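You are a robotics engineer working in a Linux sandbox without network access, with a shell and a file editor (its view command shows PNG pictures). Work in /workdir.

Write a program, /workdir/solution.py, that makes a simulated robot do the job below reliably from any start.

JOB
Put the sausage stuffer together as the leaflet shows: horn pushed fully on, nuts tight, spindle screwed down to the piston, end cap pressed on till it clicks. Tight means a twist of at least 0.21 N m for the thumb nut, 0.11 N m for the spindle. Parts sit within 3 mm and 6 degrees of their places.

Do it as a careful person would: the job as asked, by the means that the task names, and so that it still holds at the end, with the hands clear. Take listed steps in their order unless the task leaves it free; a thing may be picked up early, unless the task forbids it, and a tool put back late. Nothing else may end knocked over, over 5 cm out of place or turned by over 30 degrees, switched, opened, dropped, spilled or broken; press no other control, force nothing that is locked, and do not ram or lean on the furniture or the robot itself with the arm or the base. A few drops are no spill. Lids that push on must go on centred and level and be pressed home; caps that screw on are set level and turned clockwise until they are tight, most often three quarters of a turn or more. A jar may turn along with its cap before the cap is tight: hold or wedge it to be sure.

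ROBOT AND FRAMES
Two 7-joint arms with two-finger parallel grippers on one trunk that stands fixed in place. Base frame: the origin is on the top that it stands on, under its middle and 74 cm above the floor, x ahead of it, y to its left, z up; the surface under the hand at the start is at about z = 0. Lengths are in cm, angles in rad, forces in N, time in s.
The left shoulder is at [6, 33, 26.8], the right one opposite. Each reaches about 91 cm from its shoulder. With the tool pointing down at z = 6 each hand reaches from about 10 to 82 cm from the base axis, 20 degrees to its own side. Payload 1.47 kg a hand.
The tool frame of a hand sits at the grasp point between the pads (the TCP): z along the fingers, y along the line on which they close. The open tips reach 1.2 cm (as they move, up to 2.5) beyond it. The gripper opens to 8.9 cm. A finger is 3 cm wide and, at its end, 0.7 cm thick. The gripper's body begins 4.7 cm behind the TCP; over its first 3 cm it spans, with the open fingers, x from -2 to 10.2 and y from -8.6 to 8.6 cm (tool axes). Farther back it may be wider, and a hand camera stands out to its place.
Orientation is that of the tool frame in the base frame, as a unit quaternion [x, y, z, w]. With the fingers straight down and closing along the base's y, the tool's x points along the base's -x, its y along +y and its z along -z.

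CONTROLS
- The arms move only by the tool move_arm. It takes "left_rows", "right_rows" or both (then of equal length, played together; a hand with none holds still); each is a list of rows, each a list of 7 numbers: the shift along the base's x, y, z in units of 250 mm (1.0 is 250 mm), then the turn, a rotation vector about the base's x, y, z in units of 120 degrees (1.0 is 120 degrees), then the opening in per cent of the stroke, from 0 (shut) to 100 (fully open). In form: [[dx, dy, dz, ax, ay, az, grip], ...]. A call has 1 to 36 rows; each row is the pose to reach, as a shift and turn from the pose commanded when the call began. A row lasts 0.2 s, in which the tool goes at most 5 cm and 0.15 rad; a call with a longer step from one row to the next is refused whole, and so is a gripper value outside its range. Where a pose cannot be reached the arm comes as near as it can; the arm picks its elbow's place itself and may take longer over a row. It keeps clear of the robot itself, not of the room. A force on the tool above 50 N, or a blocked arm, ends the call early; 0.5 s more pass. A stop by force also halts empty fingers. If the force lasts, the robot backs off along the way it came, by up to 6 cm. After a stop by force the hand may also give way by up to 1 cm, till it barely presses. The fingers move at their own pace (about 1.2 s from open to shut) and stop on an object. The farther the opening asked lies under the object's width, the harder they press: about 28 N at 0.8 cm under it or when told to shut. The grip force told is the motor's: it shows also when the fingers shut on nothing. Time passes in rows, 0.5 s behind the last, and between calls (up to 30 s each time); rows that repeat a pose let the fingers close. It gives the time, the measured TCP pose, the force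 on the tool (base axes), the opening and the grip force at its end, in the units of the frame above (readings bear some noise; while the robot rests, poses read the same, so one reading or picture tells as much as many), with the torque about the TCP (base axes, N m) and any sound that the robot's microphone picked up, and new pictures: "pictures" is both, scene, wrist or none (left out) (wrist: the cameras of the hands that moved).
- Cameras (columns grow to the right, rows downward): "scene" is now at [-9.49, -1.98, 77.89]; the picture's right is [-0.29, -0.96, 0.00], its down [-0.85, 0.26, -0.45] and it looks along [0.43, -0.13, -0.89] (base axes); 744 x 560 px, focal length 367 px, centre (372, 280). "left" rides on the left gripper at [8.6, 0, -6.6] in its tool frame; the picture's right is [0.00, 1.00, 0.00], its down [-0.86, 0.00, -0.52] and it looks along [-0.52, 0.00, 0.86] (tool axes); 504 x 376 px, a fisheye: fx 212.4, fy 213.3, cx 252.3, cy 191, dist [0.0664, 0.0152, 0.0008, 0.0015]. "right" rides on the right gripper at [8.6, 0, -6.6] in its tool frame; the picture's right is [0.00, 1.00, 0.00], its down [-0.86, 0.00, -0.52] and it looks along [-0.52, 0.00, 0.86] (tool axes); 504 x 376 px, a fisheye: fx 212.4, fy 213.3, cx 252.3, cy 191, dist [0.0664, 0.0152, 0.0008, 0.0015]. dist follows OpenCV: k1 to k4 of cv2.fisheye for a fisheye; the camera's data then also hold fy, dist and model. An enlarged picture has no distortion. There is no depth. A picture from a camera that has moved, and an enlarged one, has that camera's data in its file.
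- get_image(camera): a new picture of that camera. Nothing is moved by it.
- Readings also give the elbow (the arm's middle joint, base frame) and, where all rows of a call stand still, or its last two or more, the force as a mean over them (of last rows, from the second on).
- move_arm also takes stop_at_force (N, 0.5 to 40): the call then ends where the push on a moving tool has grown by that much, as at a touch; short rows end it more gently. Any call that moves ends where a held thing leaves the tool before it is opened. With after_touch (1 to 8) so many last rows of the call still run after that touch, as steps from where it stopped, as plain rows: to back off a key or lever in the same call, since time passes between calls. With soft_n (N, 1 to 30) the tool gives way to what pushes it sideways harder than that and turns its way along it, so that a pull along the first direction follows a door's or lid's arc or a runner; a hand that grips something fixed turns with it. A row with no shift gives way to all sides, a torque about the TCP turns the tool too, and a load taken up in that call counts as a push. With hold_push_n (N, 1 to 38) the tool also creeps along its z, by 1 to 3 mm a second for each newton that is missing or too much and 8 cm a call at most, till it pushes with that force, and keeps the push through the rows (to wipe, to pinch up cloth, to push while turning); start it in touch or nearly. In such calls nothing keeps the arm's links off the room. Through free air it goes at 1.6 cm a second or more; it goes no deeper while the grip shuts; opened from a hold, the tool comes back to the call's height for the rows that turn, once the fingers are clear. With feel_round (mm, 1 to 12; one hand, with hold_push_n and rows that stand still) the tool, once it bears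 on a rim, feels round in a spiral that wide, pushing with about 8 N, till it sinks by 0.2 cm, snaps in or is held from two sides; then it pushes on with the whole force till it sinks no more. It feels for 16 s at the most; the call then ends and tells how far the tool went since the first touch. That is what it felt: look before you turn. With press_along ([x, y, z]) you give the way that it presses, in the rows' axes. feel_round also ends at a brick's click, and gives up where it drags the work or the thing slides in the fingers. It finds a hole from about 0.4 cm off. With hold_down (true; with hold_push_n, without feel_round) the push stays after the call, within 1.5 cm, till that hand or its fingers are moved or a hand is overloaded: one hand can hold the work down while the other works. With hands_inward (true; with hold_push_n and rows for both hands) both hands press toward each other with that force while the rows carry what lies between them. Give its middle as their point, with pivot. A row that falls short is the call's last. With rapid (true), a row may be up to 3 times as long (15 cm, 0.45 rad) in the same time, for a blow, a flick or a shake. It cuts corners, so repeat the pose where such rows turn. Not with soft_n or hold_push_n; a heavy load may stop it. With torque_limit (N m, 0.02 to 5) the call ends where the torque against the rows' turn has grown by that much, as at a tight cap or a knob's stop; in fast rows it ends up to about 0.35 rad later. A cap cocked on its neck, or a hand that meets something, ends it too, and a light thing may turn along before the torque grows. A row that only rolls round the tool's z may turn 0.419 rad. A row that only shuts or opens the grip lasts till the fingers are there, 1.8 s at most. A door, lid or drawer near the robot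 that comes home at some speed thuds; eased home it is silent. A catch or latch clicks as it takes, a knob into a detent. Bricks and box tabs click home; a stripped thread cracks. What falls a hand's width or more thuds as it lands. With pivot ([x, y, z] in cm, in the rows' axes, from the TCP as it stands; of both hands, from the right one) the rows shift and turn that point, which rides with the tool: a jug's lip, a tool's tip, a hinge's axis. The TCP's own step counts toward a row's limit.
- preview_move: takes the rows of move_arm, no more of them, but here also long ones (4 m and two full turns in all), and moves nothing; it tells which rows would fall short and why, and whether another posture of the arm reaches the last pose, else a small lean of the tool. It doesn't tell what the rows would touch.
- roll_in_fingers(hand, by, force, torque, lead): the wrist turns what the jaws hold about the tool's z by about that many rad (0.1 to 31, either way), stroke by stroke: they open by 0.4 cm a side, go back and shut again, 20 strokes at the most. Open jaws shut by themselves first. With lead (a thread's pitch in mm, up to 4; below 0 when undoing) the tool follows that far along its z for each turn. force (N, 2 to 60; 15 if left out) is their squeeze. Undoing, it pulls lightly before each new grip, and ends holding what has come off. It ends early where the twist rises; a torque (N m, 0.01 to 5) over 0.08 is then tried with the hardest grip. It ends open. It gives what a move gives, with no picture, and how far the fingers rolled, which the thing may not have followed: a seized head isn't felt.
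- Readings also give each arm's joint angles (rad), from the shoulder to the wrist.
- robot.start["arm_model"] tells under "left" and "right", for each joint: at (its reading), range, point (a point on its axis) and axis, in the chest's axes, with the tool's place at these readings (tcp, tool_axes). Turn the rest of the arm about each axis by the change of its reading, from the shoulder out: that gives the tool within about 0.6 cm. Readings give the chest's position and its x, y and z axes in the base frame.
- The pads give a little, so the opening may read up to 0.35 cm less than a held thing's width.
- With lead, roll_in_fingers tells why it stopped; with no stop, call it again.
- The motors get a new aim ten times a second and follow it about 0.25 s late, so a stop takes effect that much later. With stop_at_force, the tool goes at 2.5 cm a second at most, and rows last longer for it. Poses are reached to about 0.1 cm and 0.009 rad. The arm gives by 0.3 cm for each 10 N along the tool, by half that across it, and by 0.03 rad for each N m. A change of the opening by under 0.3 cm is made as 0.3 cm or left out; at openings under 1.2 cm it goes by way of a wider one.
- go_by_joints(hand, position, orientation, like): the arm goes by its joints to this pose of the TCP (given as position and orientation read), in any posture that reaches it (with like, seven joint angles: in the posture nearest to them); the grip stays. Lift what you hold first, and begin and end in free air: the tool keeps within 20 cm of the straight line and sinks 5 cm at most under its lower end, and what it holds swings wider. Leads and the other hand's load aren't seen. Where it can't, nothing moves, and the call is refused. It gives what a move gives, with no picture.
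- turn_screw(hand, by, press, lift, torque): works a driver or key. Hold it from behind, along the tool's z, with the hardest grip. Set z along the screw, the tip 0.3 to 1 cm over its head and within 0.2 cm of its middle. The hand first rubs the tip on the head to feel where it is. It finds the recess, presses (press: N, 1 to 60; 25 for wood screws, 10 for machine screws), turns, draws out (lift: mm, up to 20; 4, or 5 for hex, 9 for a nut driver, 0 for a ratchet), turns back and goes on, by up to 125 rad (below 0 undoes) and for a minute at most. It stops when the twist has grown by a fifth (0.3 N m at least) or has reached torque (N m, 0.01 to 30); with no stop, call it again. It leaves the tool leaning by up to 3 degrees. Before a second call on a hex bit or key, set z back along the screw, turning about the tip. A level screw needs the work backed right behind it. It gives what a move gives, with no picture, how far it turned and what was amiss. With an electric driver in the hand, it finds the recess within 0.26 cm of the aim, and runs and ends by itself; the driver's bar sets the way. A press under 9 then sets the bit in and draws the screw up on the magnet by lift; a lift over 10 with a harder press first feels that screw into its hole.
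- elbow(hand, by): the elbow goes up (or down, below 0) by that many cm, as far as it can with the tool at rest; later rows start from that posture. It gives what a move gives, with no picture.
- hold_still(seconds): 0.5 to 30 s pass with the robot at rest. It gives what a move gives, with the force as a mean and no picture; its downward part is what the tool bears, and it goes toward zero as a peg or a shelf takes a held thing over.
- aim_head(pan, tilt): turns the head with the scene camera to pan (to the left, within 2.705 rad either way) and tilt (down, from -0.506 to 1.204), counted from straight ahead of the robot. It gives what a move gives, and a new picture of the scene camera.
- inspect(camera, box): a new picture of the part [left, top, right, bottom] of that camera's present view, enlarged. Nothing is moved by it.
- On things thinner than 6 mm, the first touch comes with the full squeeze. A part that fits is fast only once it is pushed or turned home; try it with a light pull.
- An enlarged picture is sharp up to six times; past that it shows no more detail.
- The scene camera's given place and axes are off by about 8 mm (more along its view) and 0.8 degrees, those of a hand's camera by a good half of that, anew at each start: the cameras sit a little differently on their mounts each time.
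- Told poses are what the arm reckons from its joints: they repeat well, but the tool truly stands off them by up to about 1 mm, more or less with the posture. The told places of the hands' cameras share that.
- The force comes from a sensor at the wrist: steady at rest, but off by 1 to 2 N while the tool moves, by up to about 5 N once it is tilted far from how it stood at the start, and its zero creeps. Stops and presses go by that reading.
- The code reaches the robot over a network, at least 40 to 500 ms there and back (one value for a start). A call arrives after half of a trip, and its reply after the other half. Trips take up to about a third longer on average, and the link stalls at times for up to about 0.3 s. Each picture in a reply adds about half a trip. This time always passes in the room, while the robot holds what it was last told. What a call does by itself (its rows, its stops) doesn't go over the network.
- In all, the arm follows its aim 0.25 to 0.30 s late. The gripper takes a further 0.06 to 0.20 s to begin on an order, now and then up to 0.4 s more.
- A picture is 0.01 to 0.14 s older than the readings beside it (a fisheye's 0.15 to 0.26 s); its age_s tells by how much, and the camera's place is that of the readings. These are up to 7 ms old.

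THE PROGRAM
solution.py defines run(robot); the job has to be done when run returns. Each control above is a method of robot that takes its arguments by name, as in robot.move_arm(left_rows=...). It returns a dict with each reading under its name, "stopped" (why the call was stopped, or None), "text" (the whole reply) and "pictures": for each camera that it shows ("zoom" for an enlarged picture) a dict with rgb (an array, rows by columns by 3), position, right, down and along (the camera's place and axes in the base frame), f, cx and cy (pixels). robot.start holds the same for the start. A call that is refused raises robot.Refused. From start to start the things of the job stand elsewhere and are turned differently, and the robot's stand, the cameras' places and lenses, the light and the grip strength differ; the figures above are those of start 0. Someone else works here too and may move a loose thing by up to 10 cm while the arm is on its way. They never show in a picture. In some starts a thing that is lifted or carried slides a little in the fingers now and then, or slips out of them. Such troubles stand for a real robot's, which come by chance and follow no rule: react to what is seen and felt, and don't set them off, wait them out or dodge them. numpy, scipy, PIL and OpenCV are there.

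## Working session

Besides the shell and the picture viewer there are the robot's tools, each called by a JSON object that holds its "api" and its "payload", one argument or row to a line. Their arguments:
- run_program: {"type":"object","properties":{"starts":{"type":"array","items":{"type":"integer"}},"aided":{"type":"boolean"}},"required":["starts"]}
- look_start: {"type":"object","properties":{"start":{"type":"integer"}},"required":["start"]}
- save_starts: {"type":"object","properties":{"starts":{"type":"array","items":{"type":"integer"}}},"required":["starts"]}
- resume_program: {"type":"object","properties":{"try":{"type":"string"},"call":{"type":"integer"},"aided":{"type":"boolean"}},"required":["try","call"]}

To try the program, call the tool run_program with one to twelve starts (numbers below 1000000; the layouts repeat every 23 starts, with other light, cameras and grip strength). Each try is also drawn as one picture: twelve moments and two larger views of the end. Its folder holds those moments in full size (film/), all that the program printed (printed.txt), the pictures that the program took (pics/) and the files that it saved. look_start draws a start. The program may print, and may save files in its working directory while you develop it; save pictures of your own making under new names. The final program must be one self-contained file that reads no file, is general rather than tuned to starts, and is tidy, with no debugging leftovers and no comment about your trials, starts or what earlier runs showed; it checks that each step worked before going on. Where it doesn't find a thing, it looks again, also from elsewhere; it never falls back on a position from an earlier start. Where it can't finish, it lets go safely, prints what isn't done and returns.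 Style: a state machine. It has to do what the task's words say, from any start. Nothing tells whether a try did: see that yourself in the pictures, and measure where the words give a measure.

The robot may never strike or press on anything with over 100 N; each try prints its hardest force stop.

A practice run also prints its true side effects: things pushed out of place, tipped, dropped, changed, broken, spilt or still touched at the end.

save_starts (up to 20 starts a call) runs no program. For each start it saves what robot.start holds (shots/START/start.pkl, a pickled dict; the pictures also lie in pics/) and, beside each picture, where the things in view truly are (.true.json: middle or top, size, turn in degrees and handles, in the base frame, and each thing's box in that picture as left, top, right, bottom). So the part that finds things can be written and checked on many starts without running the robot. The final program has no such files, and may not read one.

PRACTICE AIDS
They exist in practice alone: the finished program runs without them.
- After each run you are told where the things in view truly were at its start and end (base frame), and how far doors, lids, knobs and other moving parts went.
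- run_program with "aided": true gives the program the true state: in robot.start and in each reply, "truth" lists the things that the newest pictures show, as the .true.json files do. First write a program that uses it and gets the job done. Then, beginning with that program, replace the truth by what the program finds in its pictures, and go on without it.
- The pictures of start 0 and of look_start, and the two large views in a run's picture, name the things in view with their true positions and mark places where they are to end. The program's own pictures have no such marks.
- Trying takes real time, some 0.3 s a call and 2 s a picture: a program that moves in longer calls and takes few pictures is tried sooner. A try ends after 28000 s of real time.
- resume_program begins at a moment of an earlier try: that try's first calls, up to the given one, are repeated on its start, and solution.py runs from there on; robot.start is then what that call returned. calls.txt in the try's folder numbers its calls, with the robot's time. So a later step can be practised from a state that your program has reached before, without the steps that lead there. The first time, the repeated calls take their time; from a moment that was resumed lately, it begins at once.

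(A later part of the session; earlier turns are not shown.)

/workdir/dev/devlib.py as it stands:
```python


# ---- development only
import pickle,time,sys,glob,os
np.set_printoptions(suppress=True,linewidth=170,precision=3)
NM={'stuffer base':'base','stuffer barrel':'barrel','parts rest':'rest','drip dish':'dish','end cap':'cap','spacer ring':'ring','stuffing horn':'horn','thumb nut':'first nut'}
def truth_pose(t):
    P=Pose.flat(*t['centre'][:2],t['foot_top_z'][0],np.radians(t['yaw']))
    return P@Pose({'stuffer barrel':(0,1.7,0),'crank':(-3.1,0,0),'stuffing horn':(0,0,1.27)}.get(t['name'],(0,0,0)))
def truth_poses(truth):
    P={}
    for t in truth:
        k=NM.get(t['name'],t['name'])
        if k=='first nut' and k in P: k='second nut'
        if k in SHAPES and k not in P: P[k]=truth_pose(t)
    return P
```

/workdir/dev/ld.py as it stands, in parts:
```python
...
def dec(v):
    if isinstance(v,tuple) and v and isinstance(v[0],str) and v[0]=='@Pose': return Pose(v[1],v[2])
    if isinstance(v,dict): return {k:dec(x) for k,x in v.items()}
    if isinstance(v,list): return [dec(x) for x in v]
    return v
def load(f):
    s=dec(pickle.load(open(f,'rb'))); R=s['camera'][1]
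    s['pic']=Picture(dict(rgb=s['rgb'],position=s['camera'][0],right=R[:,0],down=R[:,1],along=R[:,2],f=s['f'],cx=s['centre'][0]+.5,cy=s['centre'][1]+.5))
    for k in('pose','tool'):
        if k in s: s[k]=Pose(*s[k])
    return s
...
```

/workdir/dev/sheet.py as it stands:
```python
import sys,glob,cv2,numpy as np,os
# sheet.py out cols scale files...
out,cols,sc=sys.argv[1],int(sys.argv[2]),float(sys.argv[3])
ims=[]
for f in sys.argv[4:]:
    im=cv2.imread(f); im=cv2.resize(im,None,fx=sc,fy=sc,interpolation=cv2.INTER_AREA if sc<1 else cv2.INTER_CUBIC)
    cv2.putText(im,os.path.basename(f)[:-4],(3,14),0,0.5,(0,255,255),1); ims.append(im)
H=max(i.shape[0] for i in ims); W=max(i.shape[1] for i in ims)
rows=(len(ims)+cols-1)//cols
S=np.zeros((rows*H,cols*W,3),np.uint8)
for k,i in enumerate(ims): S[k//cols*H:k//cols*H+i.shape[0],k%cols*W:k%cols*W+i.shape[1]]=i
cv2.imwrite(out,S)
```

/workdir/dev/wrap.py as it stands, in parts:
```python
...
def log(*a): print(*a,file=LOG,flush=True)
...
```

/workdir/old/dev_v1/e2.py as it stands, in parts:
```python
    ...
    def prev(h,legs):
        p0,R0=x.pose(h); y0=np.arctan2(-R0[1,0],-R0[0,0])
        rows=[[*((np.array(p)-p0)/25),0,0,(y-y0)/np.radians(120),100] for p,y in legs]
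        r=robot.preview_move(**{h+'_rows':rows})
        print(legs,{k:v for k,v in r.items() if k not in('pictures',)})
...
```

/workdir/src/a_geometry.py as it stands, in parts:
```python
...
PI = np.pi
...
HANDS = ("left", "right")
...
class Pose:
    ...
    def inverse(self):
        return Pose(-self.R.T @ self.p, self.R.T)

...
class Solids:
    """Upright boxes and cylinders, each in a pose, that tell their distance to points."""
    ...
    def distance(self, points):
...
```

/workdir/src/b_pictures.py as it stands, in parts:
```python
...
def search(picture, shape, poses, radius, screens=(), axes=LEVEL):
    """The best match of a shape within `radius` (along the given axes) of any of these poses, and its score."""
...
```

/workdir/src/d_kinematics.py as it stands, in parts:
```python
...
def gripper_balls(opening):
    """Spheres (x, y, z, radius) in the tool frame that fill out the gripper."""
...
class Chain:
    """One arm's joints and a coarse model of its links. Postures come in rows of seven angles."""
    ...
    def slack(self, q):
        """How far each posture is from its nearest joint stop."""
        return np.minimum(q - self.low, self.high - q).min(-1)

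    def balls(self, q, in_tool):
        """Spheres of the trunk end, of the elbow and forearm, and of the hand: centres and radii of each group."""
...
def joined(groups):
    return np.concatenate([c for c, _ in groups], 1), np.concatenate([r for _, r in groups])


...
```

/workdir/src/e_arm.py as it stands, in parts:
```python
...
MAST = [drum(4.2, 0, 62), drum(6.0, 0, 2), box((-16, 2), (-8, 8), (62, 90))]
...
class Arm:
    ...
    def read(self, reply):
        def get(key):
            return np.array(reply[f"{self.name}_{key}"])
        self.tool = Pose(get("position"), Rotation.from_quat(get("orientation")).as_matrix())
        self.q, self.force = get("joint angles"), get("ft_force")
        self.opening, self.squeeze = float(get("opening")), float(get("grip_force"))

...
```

```bash
cd /workdir; grep -h "calibrate sup" runs/033_start112/log.txt runs/033_start117/log.txt runs/033_start120/log.txt | cut -c1-150 | head -20; sed -n '/horn approach/,$p' runs/033_start113/log.txt | cut -c1-190 | head -75
```

```text
   #18 calibrate sup 0.84 d [-0.85 -1.13  0.6 ] [-0.5  0.3 -0.4] at [28.12  3.41  0.6 ] -93.4
   #35 calibrate sup 0.80 d [-0.06  1.35 -0.49] [ 0.4 -0.1  0.3] at [29.93  3.01 -0.49] -93.0
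   #62 calibrate sup 0.83 d [-1.29 -0.16 -0.44] [0.  0.2 0.3] at [28.5   4.32 -0.44] -93.0
   #89 calibrate sup 0.82 d [-0.06  1.36 -0.49] [ 0.3 -0.1  0.3] at [29.95  3.01 -0.49] -93.0
   #116 calibrate sup 0.83 d [-1.31 -0.16 -0.43] [-0.   0.3  0.4] at [28.5   4.35 -0.43] -92.9
   #143 calibrate sup 0.83 d [-0.06  1.33 -0.5 ] [ 0.3 -0.1  0.3] at [29.92  3.01 -0.5 ] -93.0
   #170 calibrate sup 0.84 d [-1.28 -0.17 -0.43] [-0.   0.3  0.3] at [28.49  4.32 -0.43] -93.0
   #18 calibrate sup 0.65 d [-0.43 -0.7   0.31] [-0.2 -0.1 -0.1] at [38.32 13.27  0.31] -93.1
   #36 calibrate sup 0.76 d [-1.14  0.72 -0.58] [-0.   0.3  0.2] at [39.04 14.4  -0.58] -92.9
   #64 calibrate sup 0.79 d [-0.5  -1.11 -0.5 ] [-0.5  0.1  0.2] at [37.18 13.86 -0.5 ] -92.9
   #93 calibrate sup 0.73 d [-1.14  0.7  -0.57] [-0.   0.4  0.3] at [39.03 14.4  -0.57] -92.9
   #120 calibrate sup 0.78 d [-0.5 -1.1 -0.5] [-0.4  0.1  0.2] at [37.19 13.86 -0.5 ] -92.9
   #150 calibrate sup 0.72 d [-1.14  0.7  -0.56] [-0.   0.4  0.3] at [39.03 14.39 -0.56] -92.9
   #177 calibrate sup 0.77 d [-0.5  -1.11 -0.51] [-0.4  0.1  0.2] at [37.19 13.86 -0.51] -92.9
   #18 calibrate sup 0.76 d [-0.89 -0.62 -0.47] [ 0.5  0.5 -0.6] at [20.65 14.37 -0.47] -88.6
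   #35 calibrate sup 0.75 d [-0.19 -1.06  0.75] [-0.4 -0.   0.5] at [19.63 14.21  0.75] -88.2
   #66 calibrate sup 0.83 d [ 1.14 -0.23  0.75] [ 0.1 -0.3  0.5] at [20.49 12.91  0.75] -88.2
#93 t=142 real=155 horn approach right
   #100 see_lying sup 0.96 d [-0.08  0.07  0.  ] [ 0.   0.  -0.4] at [26.49 17.45  2.67] -81.4
#100 t=155 real=168 horn take right
   #101 move_arm right stop_at_force=8.0 ->  [25.61 19.21  7.75] F [0.0, -0.4, 0.2] M [0.07, 0.02, 0.02] open 4.0 0.1
   #102 see_lying sup 0.93 d [ 0.04 -0.    0.  ] [ 0.  0. -0.] at [26.49 17.41  2.67] -81.4
   #103 move_arm right stop_at_force=8.0 ->  [27.03 18.2   4.69] F [-0.3, 0.7, 0.9] M [0.12, 0.01, 0.05] open 4.0 0.7
#105 t=169 real=182 horn carry right
#107 t=173 real=188 horn brace right
   #113 move_arm left stop_at_force=8.0 ->  [37.81 -5.71 14.09] F [0.5, 0.1, 0.7] M [0.02, 0.04, 0.0] open 0.0 22.7
   #114 move_arm left  ->  [37.83 -5.71 13.96] F [0.6, 0.1, 0.6] M [0.02, 0.05, 0.0] open 0.0 22.4
   #115 move_arm left  ->  [37.73 -5.74 13.85] F [0.4, 0.0, 0.8] M [0.03, 0.03, 0.01] open 0.0 22.8
   #116 move_arm left  ->  [37.75 -5.71 13.71] F [0.4, 0.1, 0.8] M [0.01, 0.02, 0.01] open 0.0 22.6
   #117 move_arm left  ->  [37.65 -5.74 13.59] F [0.3, -0.1, 0.7] M [0.04, 0.01, 0.0] open 0.0 22.9
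   #118 move_arm left  ->  [37.7  -5.75 13.53] F [0.5, 0.0, 1.1] M [0.01, 0.01, 0.0] open 0.0 22.7
   #119 move_arm left  ->  [37.7  -5.76 13.5 ] F [0.2, -0.1, 2.8] M [0.03, 0.02, 0.0] open 0.0 22.9
   #120 move_arm left  ->  [37.7  -5.76 13.49] F [1.0, 0.2, 4.8] M [0.04, 0.03, -0.01] open 0.0 22.8
   #121 move_arm left  ->  [37.7  -5.76 13.49] F [0.3, 0.9, 6.7] M [0.07, 0.03, -0.01] open 0.0 22.7
   #122 move_arm left  ->  [37.69 -5.76 13.49] F [1.3, 1.0, 7.8] M [0.07, 0.02, 0.0] open 0.0 22.7
   #123 move_arm left  ->  [37.69 -5.76 13.48] F [0.7, 1.7, 9.7] M [0.11, 0.04, -0.01] open 0.0 22.6
   #124 move_arm left  ->  [37.68 -5.75 13.48] F [1.5, 0.7, 11.9] M [0.07, 0.02, 0.0] open 0.0 23.1
   #125 move_arm left  ->  [37.68 -5.76 13.48] F [0.8, 1.3, 14.1] M [0.1, 0.03, 0.0] open 0.0 22.6
   #126 move_arm left  ->  [37.65 -5.72 13.48] F [1.6, 1.7, 15.4] M [0.12, 0.01, -0.02] open 0.0 23.2
   #127 move_arm left  ->  [37.65 -5.72 13.48] F [2.3, 2.2, 16.4] M [0.11, -0.01, -0.02] open 0.0 23.0
   #128 move_arm left  ->  [37.65 -5.72 13.48] F [1.5, 3.1, 18.3] M [0.12, 0.0, -0.02] open 0.0 22.8
   #129 move_arm left  ->  [37.64 -5.72 13.48] F [3.4, 0.9, 17.1] M [0.06, -0.03, 0.01] open 0.0 23.0
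   #130 move_arm left  ->  [37.64 -5.72 13.48] F [2.9, 1.4, 18.9] M [0.1, -0.02, 0.0] open 0.0 22.8
   #131 move_arm left  ->  [37.63 -5.72 13.48] F [3.8, 1.7, 19.9] M [0.09, -0.03, -0.02] open 0.0 22.5
   #132 move_arm left  ->  [37.63 -5.72 13.48] F [3.1, 2.4, 21.9] M [0.12, -0.03, -0.02] open 0.0 21.2
   #133 move_arm left  ->  [37.62 -5.71 13.48] F [4.6, 0.4, 22.3] M [0.06, -0.09, 0.0] open 0.0 22.3
   #134 move_arm left  ->  [37.62 -5.71 13.47] F [4.2, 0.9, 24.2] M [0.1, -0.05, -0.03] open 0.0 22.2
#134 t=211 real=250 horn align right
   #137 see_load sup 0.33 d [ 0.   -0.02  0.  ] [-0.   0.6 -0.6] at [21.31 -6.33  5.63] 0.1
   #138 see_load sup 0.60 d [ 0.56  0.12 -1.29] [-0.1 16.6 -0.7] at [20.35 -6.21  6.65] -1.1
   #139 see_seat sup 0.90 d [ 0.05 -0.    0.01] [ 0.  -0.   0.1] at [24.19 -6.3   5.19] -89.2
   TROUBLE the right hand is 0.6 cm off its aim: None
#142 t=220 real=271 horn recover right
#145 t=224 real=282 horn carry right
#145 t=224 real=282 horn set_down right
   #151 see_load sup 0.55 d [ 0.   -0.11  0.1 ] [ 0.  -0.7  1.2] at [ 34.76 -28.97  13.98] -42.9
   #152 see_load sup 0.80 d [-0.22 -0.07  0.41] [-0.2 -8.8  2. ] at [ 35.06 -29.21  13.9 ] -42.3
   #154 move_arm right stop_at_force=3.0 ->  row 10 (right hand): force [ 33.76 -27.87   2.97] F [-0.1, -0.6, 0.6] M [0.14, 0.0, 0.06] open 2.55 28.1
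#156 t=243 real=308 horn approach right
   #161 see_lying sup 0.98 d [ 0.24 -0.04  0.  ] [-0. -0. -1.] at [ 32.8  -27.14   1.15] -136.0
#161 t=249 real=315 horn take right
   #162 move_arm right stop_at_force=8.0 ->  [ 32.95 -27.29   6.51] F [-0.1, -0.6, 0.6] M [0.1, -0.01, 0.01] open 3.97 0.0
   #163 see_lying sup 0.99 d [ 0.01 -0.01  0.  ] [-0.  -0.2  0. ] at [ 32.79 -27.14   1.15] -136.0
   #164 move_arm right stop_at_force=8.0 ->  [ 33.13 -27.47   2.99] F [0.0, -0.4, 0.6] M [0.09, 0.0, 0.01] open 3.97 0.1
#166 t=262 real=328 horn carry right
#169 t=266 real=334 horn brace right
   #173 move_arm left stop_at_force=8.0 ->  [38.22 -5.38 13.91] F [0.5, -0.2, 1.6] M [0.09, -0.04, -0.02] open 0.0 22.7
   #174 move_arm left  ->  [38.24 -5.37 13.79] F [0.5, -0.3, 1.5] M [0.1, -0.04, -0.03] open 0.0 22.7
   #175 move_arm left  ->  [38.13 -5.4  13.68] F [0.5, -0.1, 1.5] M [0.07, -0.03, -0.02] open 0.0 22.8
   #176 move_arm left  ->  [38.13 -5.37 13.59] F [0.4, -0.2, 1.4] M [0.08, -0.04, -0.02] open 0.0 22.4
   #177 move_arm left  ->  [38.14 -5.38 13.49] F [0.6, -0.2, 1.5] M [0.08, -0.02, -0.03] open 0.0 22.8
   #178 move_arm left  ->  [38.06 -5.4  13.34] F [0.5, -0.1, 1.4] M [0.07, -0.03, -0.02] open 0.0 23.0
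   #179 move_arm left  ->  [38.05 -5.37 13.22] F [0.7, -0.2, 1.5] M [0.08, -0.02, -0.03] open 0.0 22.9
   #180 move_arm left  ->  [38.04 -5.37 13.12] F [0.6, -0.2, 1.5] M [0.08, -0.02, -0.03] open 0.0 22.3
   #181 move_arm left  ->  [37.95 -5.39 12.88] F [0.7, -0.4, 1.5] M [0.11, -0.01, -0.05] open 0.0 22.8
   #182 move_arm left  ->  [37.96 -5.38 12.79] F [0.5, -0.3, 1.7] M [0.12, -0.05, -0.03] open 0.0 22.5
   #183 move_arm left  ->  [37.98 -5.4  12.68] F [0.5, -0.1, 1.6] M [0.08, -0.04, -0.01] open 0.0 22.6
   #184 move_arm left  ->  [37.85 -5.41 12.58] F [0.5, -0.1, 1.5] M [0.08, -0.05, -0.01] open 0.0 22.8
   #185 move_arm left  ->  [37.87 -5.37 12.48] F [0.4, 0.0, 1.4] M [0.05, -0.04, 0.0] open 0.0 22.3
   #186 move_arm left  ->  [37.85 -5.4  12.37] F [0.6, 0.0, 1.6] M [0.08, -0.04, -0.02] open 0.0 22.5
   #187 move_arm left  ->  [37.88 -5.38 12.26] F [0.4, -0.3, 1.5] M [0.09, -0.05, -0.02] open 0.0 22.4
   TROUBLE the other hand doesn't bear on the barrel's rim
#187 t=292 real=371 horn recover right
#190 t=295 real=376 horn carry right
#193 t=300 real=385 horn brace right
   #197 move_arm left stop_at_force=8.0 ->  [38.25 -5.4  13.89] F [0.6, -0.3, 1.3] M [0.1, -0.02, -0.03] open 0.0 22.7
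   #198 move_arm left  ->  [38.28 -5.39 13.79] F [0.5, -0.1, 1.5] M [0.07, -0.05, -0.01] open 0.0 22.6
   #199 move_arm left  ->  [38.18 -5.41 13.68] F [0.6, -0.1, 1.6] M [0.08, -0.04, -0.02] open 0.0 22.8
   #200 move_arm left  ->  [38.17 -5.39 13.57] F [0.7, -0.3, 1.4] M [0.1, -0.02, -0.04] open 0.0 22.6
   #201 move_arm left  ->  [38.19 -5.37 13.46] F [0.5, -0.2, 1.6] M [0.09, -0.05, -0.02] open 0.0 22.5
   #202 move_arm left  ->  [38.09 -5.41 13.35] F [0.5, -0.2, 1.6] M [0.09, -0.05, -0.03] open 0.0 22.6
   #203 move_arm left  ->  [38.11 -5.39 13.11] F [0.6, -0.2, 1.4] M [0.09, -0.02, -0.03] open 0.0 22.5
```

```bash
cd /workdir && ls runs/033_start113/v01[3-5]* ; python dev/sheet.py pics/s.png 4 0.8 runs/033_start113/v0102* runs/033_start113/v013[789]* runs/033_start113/v015[12]* runs/033_start113/film/0[56]*; ls runs/033_start113/film; sed -n 139,148p runs/033_start113/calls.txt
```

```text
runs/033_start113/v0137_horn_see_load.jpg
runs/033_start113/v0138_horn_see_load.jpg
runs/033_start113/v0139_horn_see_seat.jpg
runs/033_start113/v0151_horn_see_load.jpg
runs/033_start113/v0152_horn_see_load.jpg
00_0s.png
01_15s.png
02_40s.png
03_64s.png
04_88s.png
05_112s.png
06_154s.png
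07_197s.png
08_245s.png
09_309s.png
10_383s.png
11_457s.png
139 215.8 s inspect
140 217.6 s move_arm
141 218.7 s move_arm
142 219.9 s move_arm
143 220.9 s move_arm
144 222.4 s move_arm
145 224.2 s move_arm
146 226.5 s go_by_joints
147 228.3 s go_by_joints
148 229.8 s go_by_joints
```

View /workdir/pics/s.png

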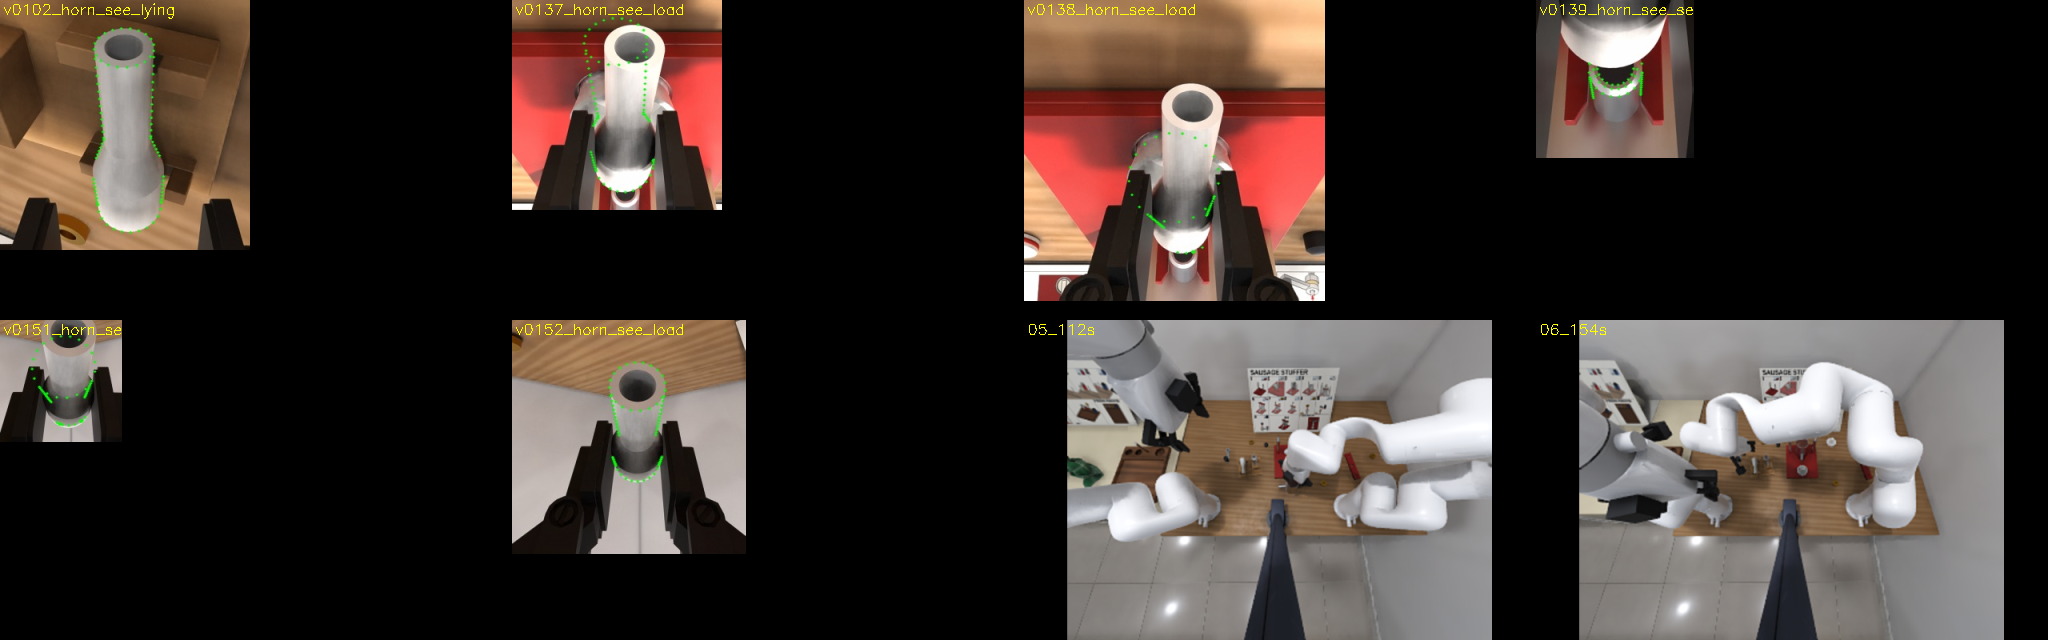

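```bash
cd /workdir && sed -n '/horn take/,$p' runs/033_start115/log.txt | grep -v "move_arm left  ->" | cut -c1-200 | head -22; echo; sed -n '/horn take/,/piston approach/p' runs/033_start118/log.txt | grep -v "move_arm left  ->" | cut -c1-150 | awk '!/move_arm right  ->/ || NR%4==0'; ls runs/033_start112/pics | head -12
```

```text
#104 t=148 real=165 horn take right
   #105 move_arm right stop_at_force=8.0 ->  [30.94 15.74  7.78] F [0.4, -0.1, 0.0] M [0.02, 0.05, -0.02] open 3.96 0.0
   #106 see_lying sup 0.94 d [ 0.03 -0.07  0.  ] [ 0.   0.  -0.1] at [31.26 13.8   2.67] -96.5
   #107 move_arm right stop_at_force=8.0 ->  [31.92 14.51  4.68] F [0.0, 0.9, 0.4] M [0.05, 0.0, 0.02] open 4.0 0.3
#109 t=160 real=178 horn carry right
#112 t=165 real=184 horn brace right
   #117 move_arm left stop_at_force=8.0 ->  [38.96 -6.33 14.08] F [-0.2, -0.3, 0.2] M [0.04, -0.03, 0.0] open 0.0 21.1
#136 t=198 real=233 horn align right
   #139 see_load sup 0.38 d [ 0.03 -0.05 -0.07] [ 0.  -0.1  1.6] at [22.32 -6.42  5.69] -0.4
   #140 see_load sup 0.68 d [-0.57 -0.02  0.55] [-0.1 -3.1  1.9] at [23.1  -6.4   5.32] 0.2
   #141 see_seat sup 0.86 d [0.14 0.   0.05] [0.  0.  0.3] at [25.32 -6.55  5.18] -90.7
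   #142 move_arm right  ->  row 3 (right hand): the held thing left the tool [24.88 -6.55  7.93] F [0.4, -0.1, 0.2] M [0.01, 0.07, 0.0] open 0.0 22.5
   TROUBLE the right hand is 0.0 cm off its aim: stopped in row 3 (right hand): the held thing left the tool; the commanded pose is now the measured one
#142 t=204 real=248 horn recover right
#146 t=210 real=256 horn approach right
#146 t=210 real=256 horn survey right
#158 t=218 real=271 horn approach right
   #163 see_lying sup 0.31 d [-0.95  1.32 -0.41] [-0. -0. -2.] at [23.16 -5.37  4.83] -93.9
   TROUBLE it isn't where it was
#163 t=227 real=278 horn recover right
#165 t=230 real=281 horn approach right
#165 t=230 real=281 horn survey right

#164 t=252 real=268 horn take right
   #165 move_arm right stop_at_force=8.0 ->  [29.27  7.06  7.71] F [0.3, 0.4, -0.2] M [-0.05, 0.03, -0.03] open 4.0 0.2
   #166 see_lying sup 0.94 d [ 0.01 -0.01  0.  ] [ 0.  0. -0.] at [29.65  5.16  2.67] -97.3
   #167 move_arm right stop_at_force=8.0 ->  [30.41  5.78  4.72] F [0.1, 1.5, 0.1] M [-0.05, -0.03, 0.0] open 4.0 0.2
#169 t=264 real=281 horn carry right
#172 t=271 real=290 horn brace right
   #176 move_arm left stop_at_force=8.0 ->  [21.72 -9.93 14.09] F [0.4, -0.4, 0.4] M [0.07, 0.06, -0.01] open 0.0 22.5
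#191 t=298 real=329 horn align right
   #194 see_load sup 0.32 d [ 0.02 -0.06 -0.08] [0.  1.3 1. ] at [ 23.09 -26.53   5.77] 168.2
   #195 see_load sup 0.45 d [-0.73  0.01 -0.49] [-0.1 18.5 -0.6] at [ 23.15 -25.96   6.41] -99.1
   TROUBLE it doesn't show in the fingers
#195 t=302 real=337 horn recover right
#198 t=307 real=344 horn carry right
#201 t=312 real=350 horn brace right
   #205 move_arm left stop_at_force=8.0 ->  [21.68 -9.92 14.12] F [0.4, -0.3, 0.2] M [0.04, 0.05, -0.01] open 0.0 22.7
#221 t=338 real=389 horn align right
   #224 see_load sup 0.35 d [-0.04 -0.07 -0.  ] [0.  0.5 1.3] at [ 22.93 -26.51   5.57] 166.8
   #225 see_load sup 0.59 d [-0.6  -0.13 -0.63] [ 0.3 19.2  2.1] at [ 23.15 -26.18   6.32] -90.7
   #226 see_seat sup 0.89 d [-0.03 -0.11 -0.01] [ 0.   0.  -0.3] at [ 22.57 -23.67   5.21] 3.3
#227 t=345 real=405 horn insert right
   #231 move_arm right  ->  [ 22.84 -23.79   6.38] F [-1.3, -7.3, -0.2] M [-0.12, -0.02, 0.09] open 2.38 27.9
   #235 move_arm right  ->  [ 22.87 -23.73   6.5 ] F [-2.2, -19.8, 2.4] M [-0.34, -0.03, 0.22] open 2.38 28.3
   #239 move_arm right  ->  [ 22.87 -23.59   6.58] F [-0.7, -30.1, 2.8] M [-0.46, -0.02, 0.18] open 2.38 28.0
   #243 move_arm right  ->  [ 22.73 -23.11   6.81] F [0.8, -22.8, 3.6] M [-0.29, -0.02, 0.05] open 2.38 28.0
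   #247 move_arm right  ->  [ 22.68 -22.86   6.92] F [-0.1, -30.1, 3.8] M [-0.54, -0.01, 0.1] open 2.38 28.2
   #251 move_arm right  ->  [ 22.64 -22.52   7.1 ] F [1.2, -31.8, 3.7] M [-0.61, -0.03, 0.03] open 2.41 27.8
   #255 move_arm right  ->  [ 22.69 -22.05   7.3 ] F [1.9, -31.6, 4.0] M [-0.68, 0.01, 0.15] open 2.45 27.7
   #259 move_arm right  ->  [ 22.71 -21.73   7.51] F [1.9, -31.3, 4.2] M [-0.76, -0.05, 0.16] open 2.48 27.6
   #263 move_arm right  ->  [ 22.74 -21.39   7.7 ] F [2.8, -29.4, 2.7] M [-0.78, -0.12, 0.16] open 2.48 28.0
   #267 move_arm right  ->  [ 22.72 -20.97   7.9 ] F [3.2, -27.9, 2.0] M [-0.79, -0.13, 0.14] open 2.52 28.4
   #272 see_load sup 0.25 d [-0.04  0.   -0.09] [-0.   0.2 -0.4] at [ 22.44 -19.33   6.53] 131.9
   #273 see_load sup 0.44 d [ 0.27 -0.01  0.35] [-0.  -2.8  0. ] at [ 22.32 -19.3    6.01] 129.6
#273 t=394 real=529 horn release right
   #276 see_on_seat sup 0.64 d [-0.31 -0.98 -0.06] [ 0.  -0.  -3.2] at [ 22.2  -22.37   5.34] 0.1
   TROUBLE it doesn't sit on its seat
#276 t=399 real=537 horn recover right
#278 t=401 real=541 horn regrip right
   #279 see_on_seat sup 0.82 d [-0.32  0.14 -0.11] [ 0.   0.  -3.4] at [ 22.17 -22.4    5.3 ] -0.1
   #281 move_arm right stop_at_force=8.0 ->  [ 22.97 -21.74   7.27] F [0.2, 0.4, 0.2] M [-0.06, 0.01, 0.02] open 3.92 0.1
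#282 t=407 real=551 horn insert right
   #285 move_arm right  ->  [ 22.86 -21.71   7.32] F [-2.3, -15.0, 5.6] M [-0.2, 0.12, 0.19] open 2.48 27.8
   #289 move_arm right  ->  [ 22.92 -21.39   7.38] F [-1.8, -17.9, 5.8] M [-0.35, 0.12, 0.22] open 2.48 27.4
   #293 move_arm right  ->  [ 23.   -20.85   7.43] F [-0.8, -16.4, 3.2] M [-0.38, 0.07, 0.16] open 2.48 27.8
   #297 move_arm right  ->  [ 23.04 -20.44   7.44] F [-3.1, -18.2, 7.2] M [-0.36, 0.13, 0.18] open 2.48 27.8
   #301 move_arm right  ->  [ 23.05 -20.19   7.53] F [-0.6, -24.1, 6.1] M [-0.5, 0.07, 0.14] open 2.48 28.0
   #305 move_arm right  ->  [ 23.09 -19.9    7.7 ] F [-3.3, -0.7, 2.8] M [-0.08, 0.12, 0.07] open 2.45 27.8
   #307 see_load sup 0.29 d [ 0.02 -0.01  0.08] [ 0.  -0.3  0.9] at [ 22.55 -19.23   5.73] 165.4
   #308 see_load sup 0.90 d [0.74 0.02 0.3 ] [-0.  -0.6 -0.4] at [ 22.44 -19.83   5.3 ] 163.4
#308 t=434 real=610 horn release right
   #311 see_on_seat sup 0.91 d [0.08 0.21 0.01] [-0.  -0.   0.5] at [ 22.49 -21.17   5.17] 3.8
#313 t=442 real=620 piston approach right
000_left.json
000_left.png
000_right.json
000_right.png
000_scene.json
000_scene.png
001_scene.json
001_scene.png
007_scene.json
007_scene.png
008_zoom.json
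008_zoom.png
```

```bash
cd /workdir && cat > dev/t10.py <<'EOF'
exec(open('/workdir/dev/ld.py').read()); import re
for d in sorted(glob.glob(f'/workdir/runs/{sys.argv[1]}*')):
    L=open(d+'/log.txt').read().split('\n'); st=pickle.load(open(d+'/start.pkl','rb'))
    ch={h:Chain(st['arm_model'][h],np.array(st['chest position']),1 if h=='right' else -1) for h in HANDS}
    for k,l in enumerate(L):
        if 'TROUBLE' in l and re.search("get down|refused|route: None|aim: None",l):
            n=int(L[k+1].split()[0][1:]); h=L[k+1].split()[-1]; o='left' if h=='right' else 'right'
            ck=dec(pickle.load(open(f'{d}/ck{n:04d}.pkl','rb'))); A=ck['arms']; prev=[x for x in L[:k] if x.startswith('#')][-1]
            print(d[-3:],prev.split(' ',3)[3],n,l[11:50],'q',A[h]['q'].round(2),'other',A[o]['q'].round(1))
            g=ch[h].balls(A[h]['q'][None],gripper_balls(A[h]['opening'])); me=joined([(g[0][0][:,5:],g[0][1][5:]),g[1],g[2]]); ot=joined(ch[o].balls(A[o]['q'][None],gripper_balls(A[o]['opening'])))
            loc=lambda c:(A[h]['tool'].inverse()@c).round(1)
            for name,a,b in (('other',me,ot),('own',g[2],g[0])):
                D=np.linalg.norm(a[0][0][:,None]-b[0][0][None],axis=2)-a[1][:,None]-b[1]; i,j=np.unravel_index(D.argmin(),D.shape)
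                if D.min()<6: print('     ',name,round(D.min(),2),loc(a[0][0][i]),'ball',j)
            M=Solids(MAST).distance(me[0][0])-me[1]
            if M.min()<6: print('      mast',M.min().round(2),loc(me[0][0][M.argmin()]),me[0][0][M.argmin()].round(1))
            print('      slack',ch[h].slack(A[h]['q']).round(2),'tool',A[h]['tool'].p,'lean',(PI-A[h]['tool'].tilt).round(2))
EOF
python dev/t10.py 033
```

```text
113 horn align right 142 the right hand is 0.6 cm off its aim: N q [ 0.86 -0.16  0.3   2.84 -1.3   0.55 -0.81] other [0.8 0.2 0.  2.1 0.3 0.9 1.2]
      mast 4.05 [ -0.    0.  -24.9] [10.8 -6.6 26.4]
      slack 0.32 tool [25.73 -6.4   6.45] lean 0.64
116 first nut take left 299 the hand doesn't get down to it: None q [ 1.41  0.54  0.03  1.83 -0.03  0.76  1.55] other [ 2.  -0.9  0.   2.   0.   2.  -1.1]
      other 2.1 [  0.   -0.  -24.9] ball 5
      mast 2.18 [ -0.5 -22.8 -40.5] [10.7 -0.4 45.7]
      slack 1.33 tool [ 13.21 -23.16   5.24] lean 0.0
116 ring take left 492 the hand doesn't get down to it: None q [ 1.01  0.55  0.64  1.86 -0.14  1.31  0.45] other [ 2.4 -0.9  0.   2.   0.   2.   0.9]
      other 1.24 [ -0.  -0. -25.] ball 5
      mast 3.31 [-21.7 -10.4 -29. ] [11.5 -2.5 43.9]
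      slack 1.3 tool [  3.   -10.44   8.03] lean 0.5
116 ring take left 502 the hand doesn't get down to it: None q [ 0.77  0.7   0.94  1.85 -0.35  1.36  0.61] other [ 2.4 -0.9  0.   2.   0.   2.   0.9]
      other 1.15 [  0.  -0. -25.] ball 5
      mast 4.6 [-1.1 -2.3  2. ] [ 4.6 -7.9  6.7]
      slack 1.31 tool [  2.95 -10.51   7.96] lean 0.5
119 horn take left 113 the hand doesn't get down to it: None q [-0.26 -0.93  0.44  3.1   0.99  0.68  2.77] other [ 0.4 -0.9 -0.   2.  -0.   2.   2.3]
      own 2.66 [  8.9   1.9 -24.7] ball 6
      slack 0.05 tool [34.3  28.64 13.85] lean 0.49
119 piston approach right 220 the left arm left its route: None q [ 0.77  0.03  0.55  2.14 -0.02  0.97  0.98] other [ 1.  -0.4  0.   1.   0.   2.  -1.6]
      slack 1.02 tool [ 17.85 -11.76  18.4 ] lean 0.0
119 piston approach left 224 the left arm left its route: None q [ 0.76  0.03  0.55  2.14 -0.02  0.97  0.45] other [ 1.  -0.4  0.   1.   0.   2.  -1.6]
      slack 1.02 tool [ 17.87 -11.73  18.41] lean 0.0
122 barrel carry left 104 go_by_joints was refused: it found no w q [ 0.91 -0.45  0.04  1.83 -0.    1.76 -2.38] other [ 1.3 -0.1  0.1  0.7  0.   2.   2.3]
      other 4.11 [ -0.1  -0.  -25. ] ball 31
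      slack 0.67 tool [24.33  7.07 44.87] lean 0.02
```

```bash
cd /workdir; wc -l src/*.py; ls dev runs | head -100
```

```text
  119 src/a_geometry.py
  249 src/b_pictures.py
  173 src/c_parts.py
  127 src/d_kinematics.py
  277 src/e_arm.py
  108 src/f_scene.py
  540 src/g_job.py
 1593 total
dev:
__pycache__
build.py
devlib.py
ed.py
kin_test.py
ld.py
measure.py
mock.py
mockall.sh
mount4.pkl
pk.py
sheet.py
show_axes.py
show_balls.py
t1.py
t10.py
t11.py
t12.py
t13.py
t14.py
t2.py
t3.py
t4.py
t5.py
t6.py
t7.py
t8.py
t9.py
truth.py
wrap.py
x1.py
x2.py
x3.py

runs:
003_start1
004_start0
005_start0
006_start0
007_start0
008_start4
009_start4
010_start4
011_start4
012_start4
013_start4
014_start4
015_start4
016_start4
017_start4
018_start4
019_start4
020_start4
021_start23
021_start24
021_start25
021_start26
021_start28
021_start31
021_start34
021_start41
022_start4
023_start0
023_start1
023_start4
024_start0
024_start1
024_start4
025_start1
026_start4
027_start4
028_start4
029_start4
030_start100
030_start101
030_start102
030_start103
030_start104
030_start105
030_start106
030_start107
030_start108
030_start109
030_start110
030_start111
031_start107
032_start107
033_start112
033_start113
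033_start114
033_start115
033_start116
033_start117
033_start118
033_start119
033_start120
033_start121
033_start122
033_start123
```

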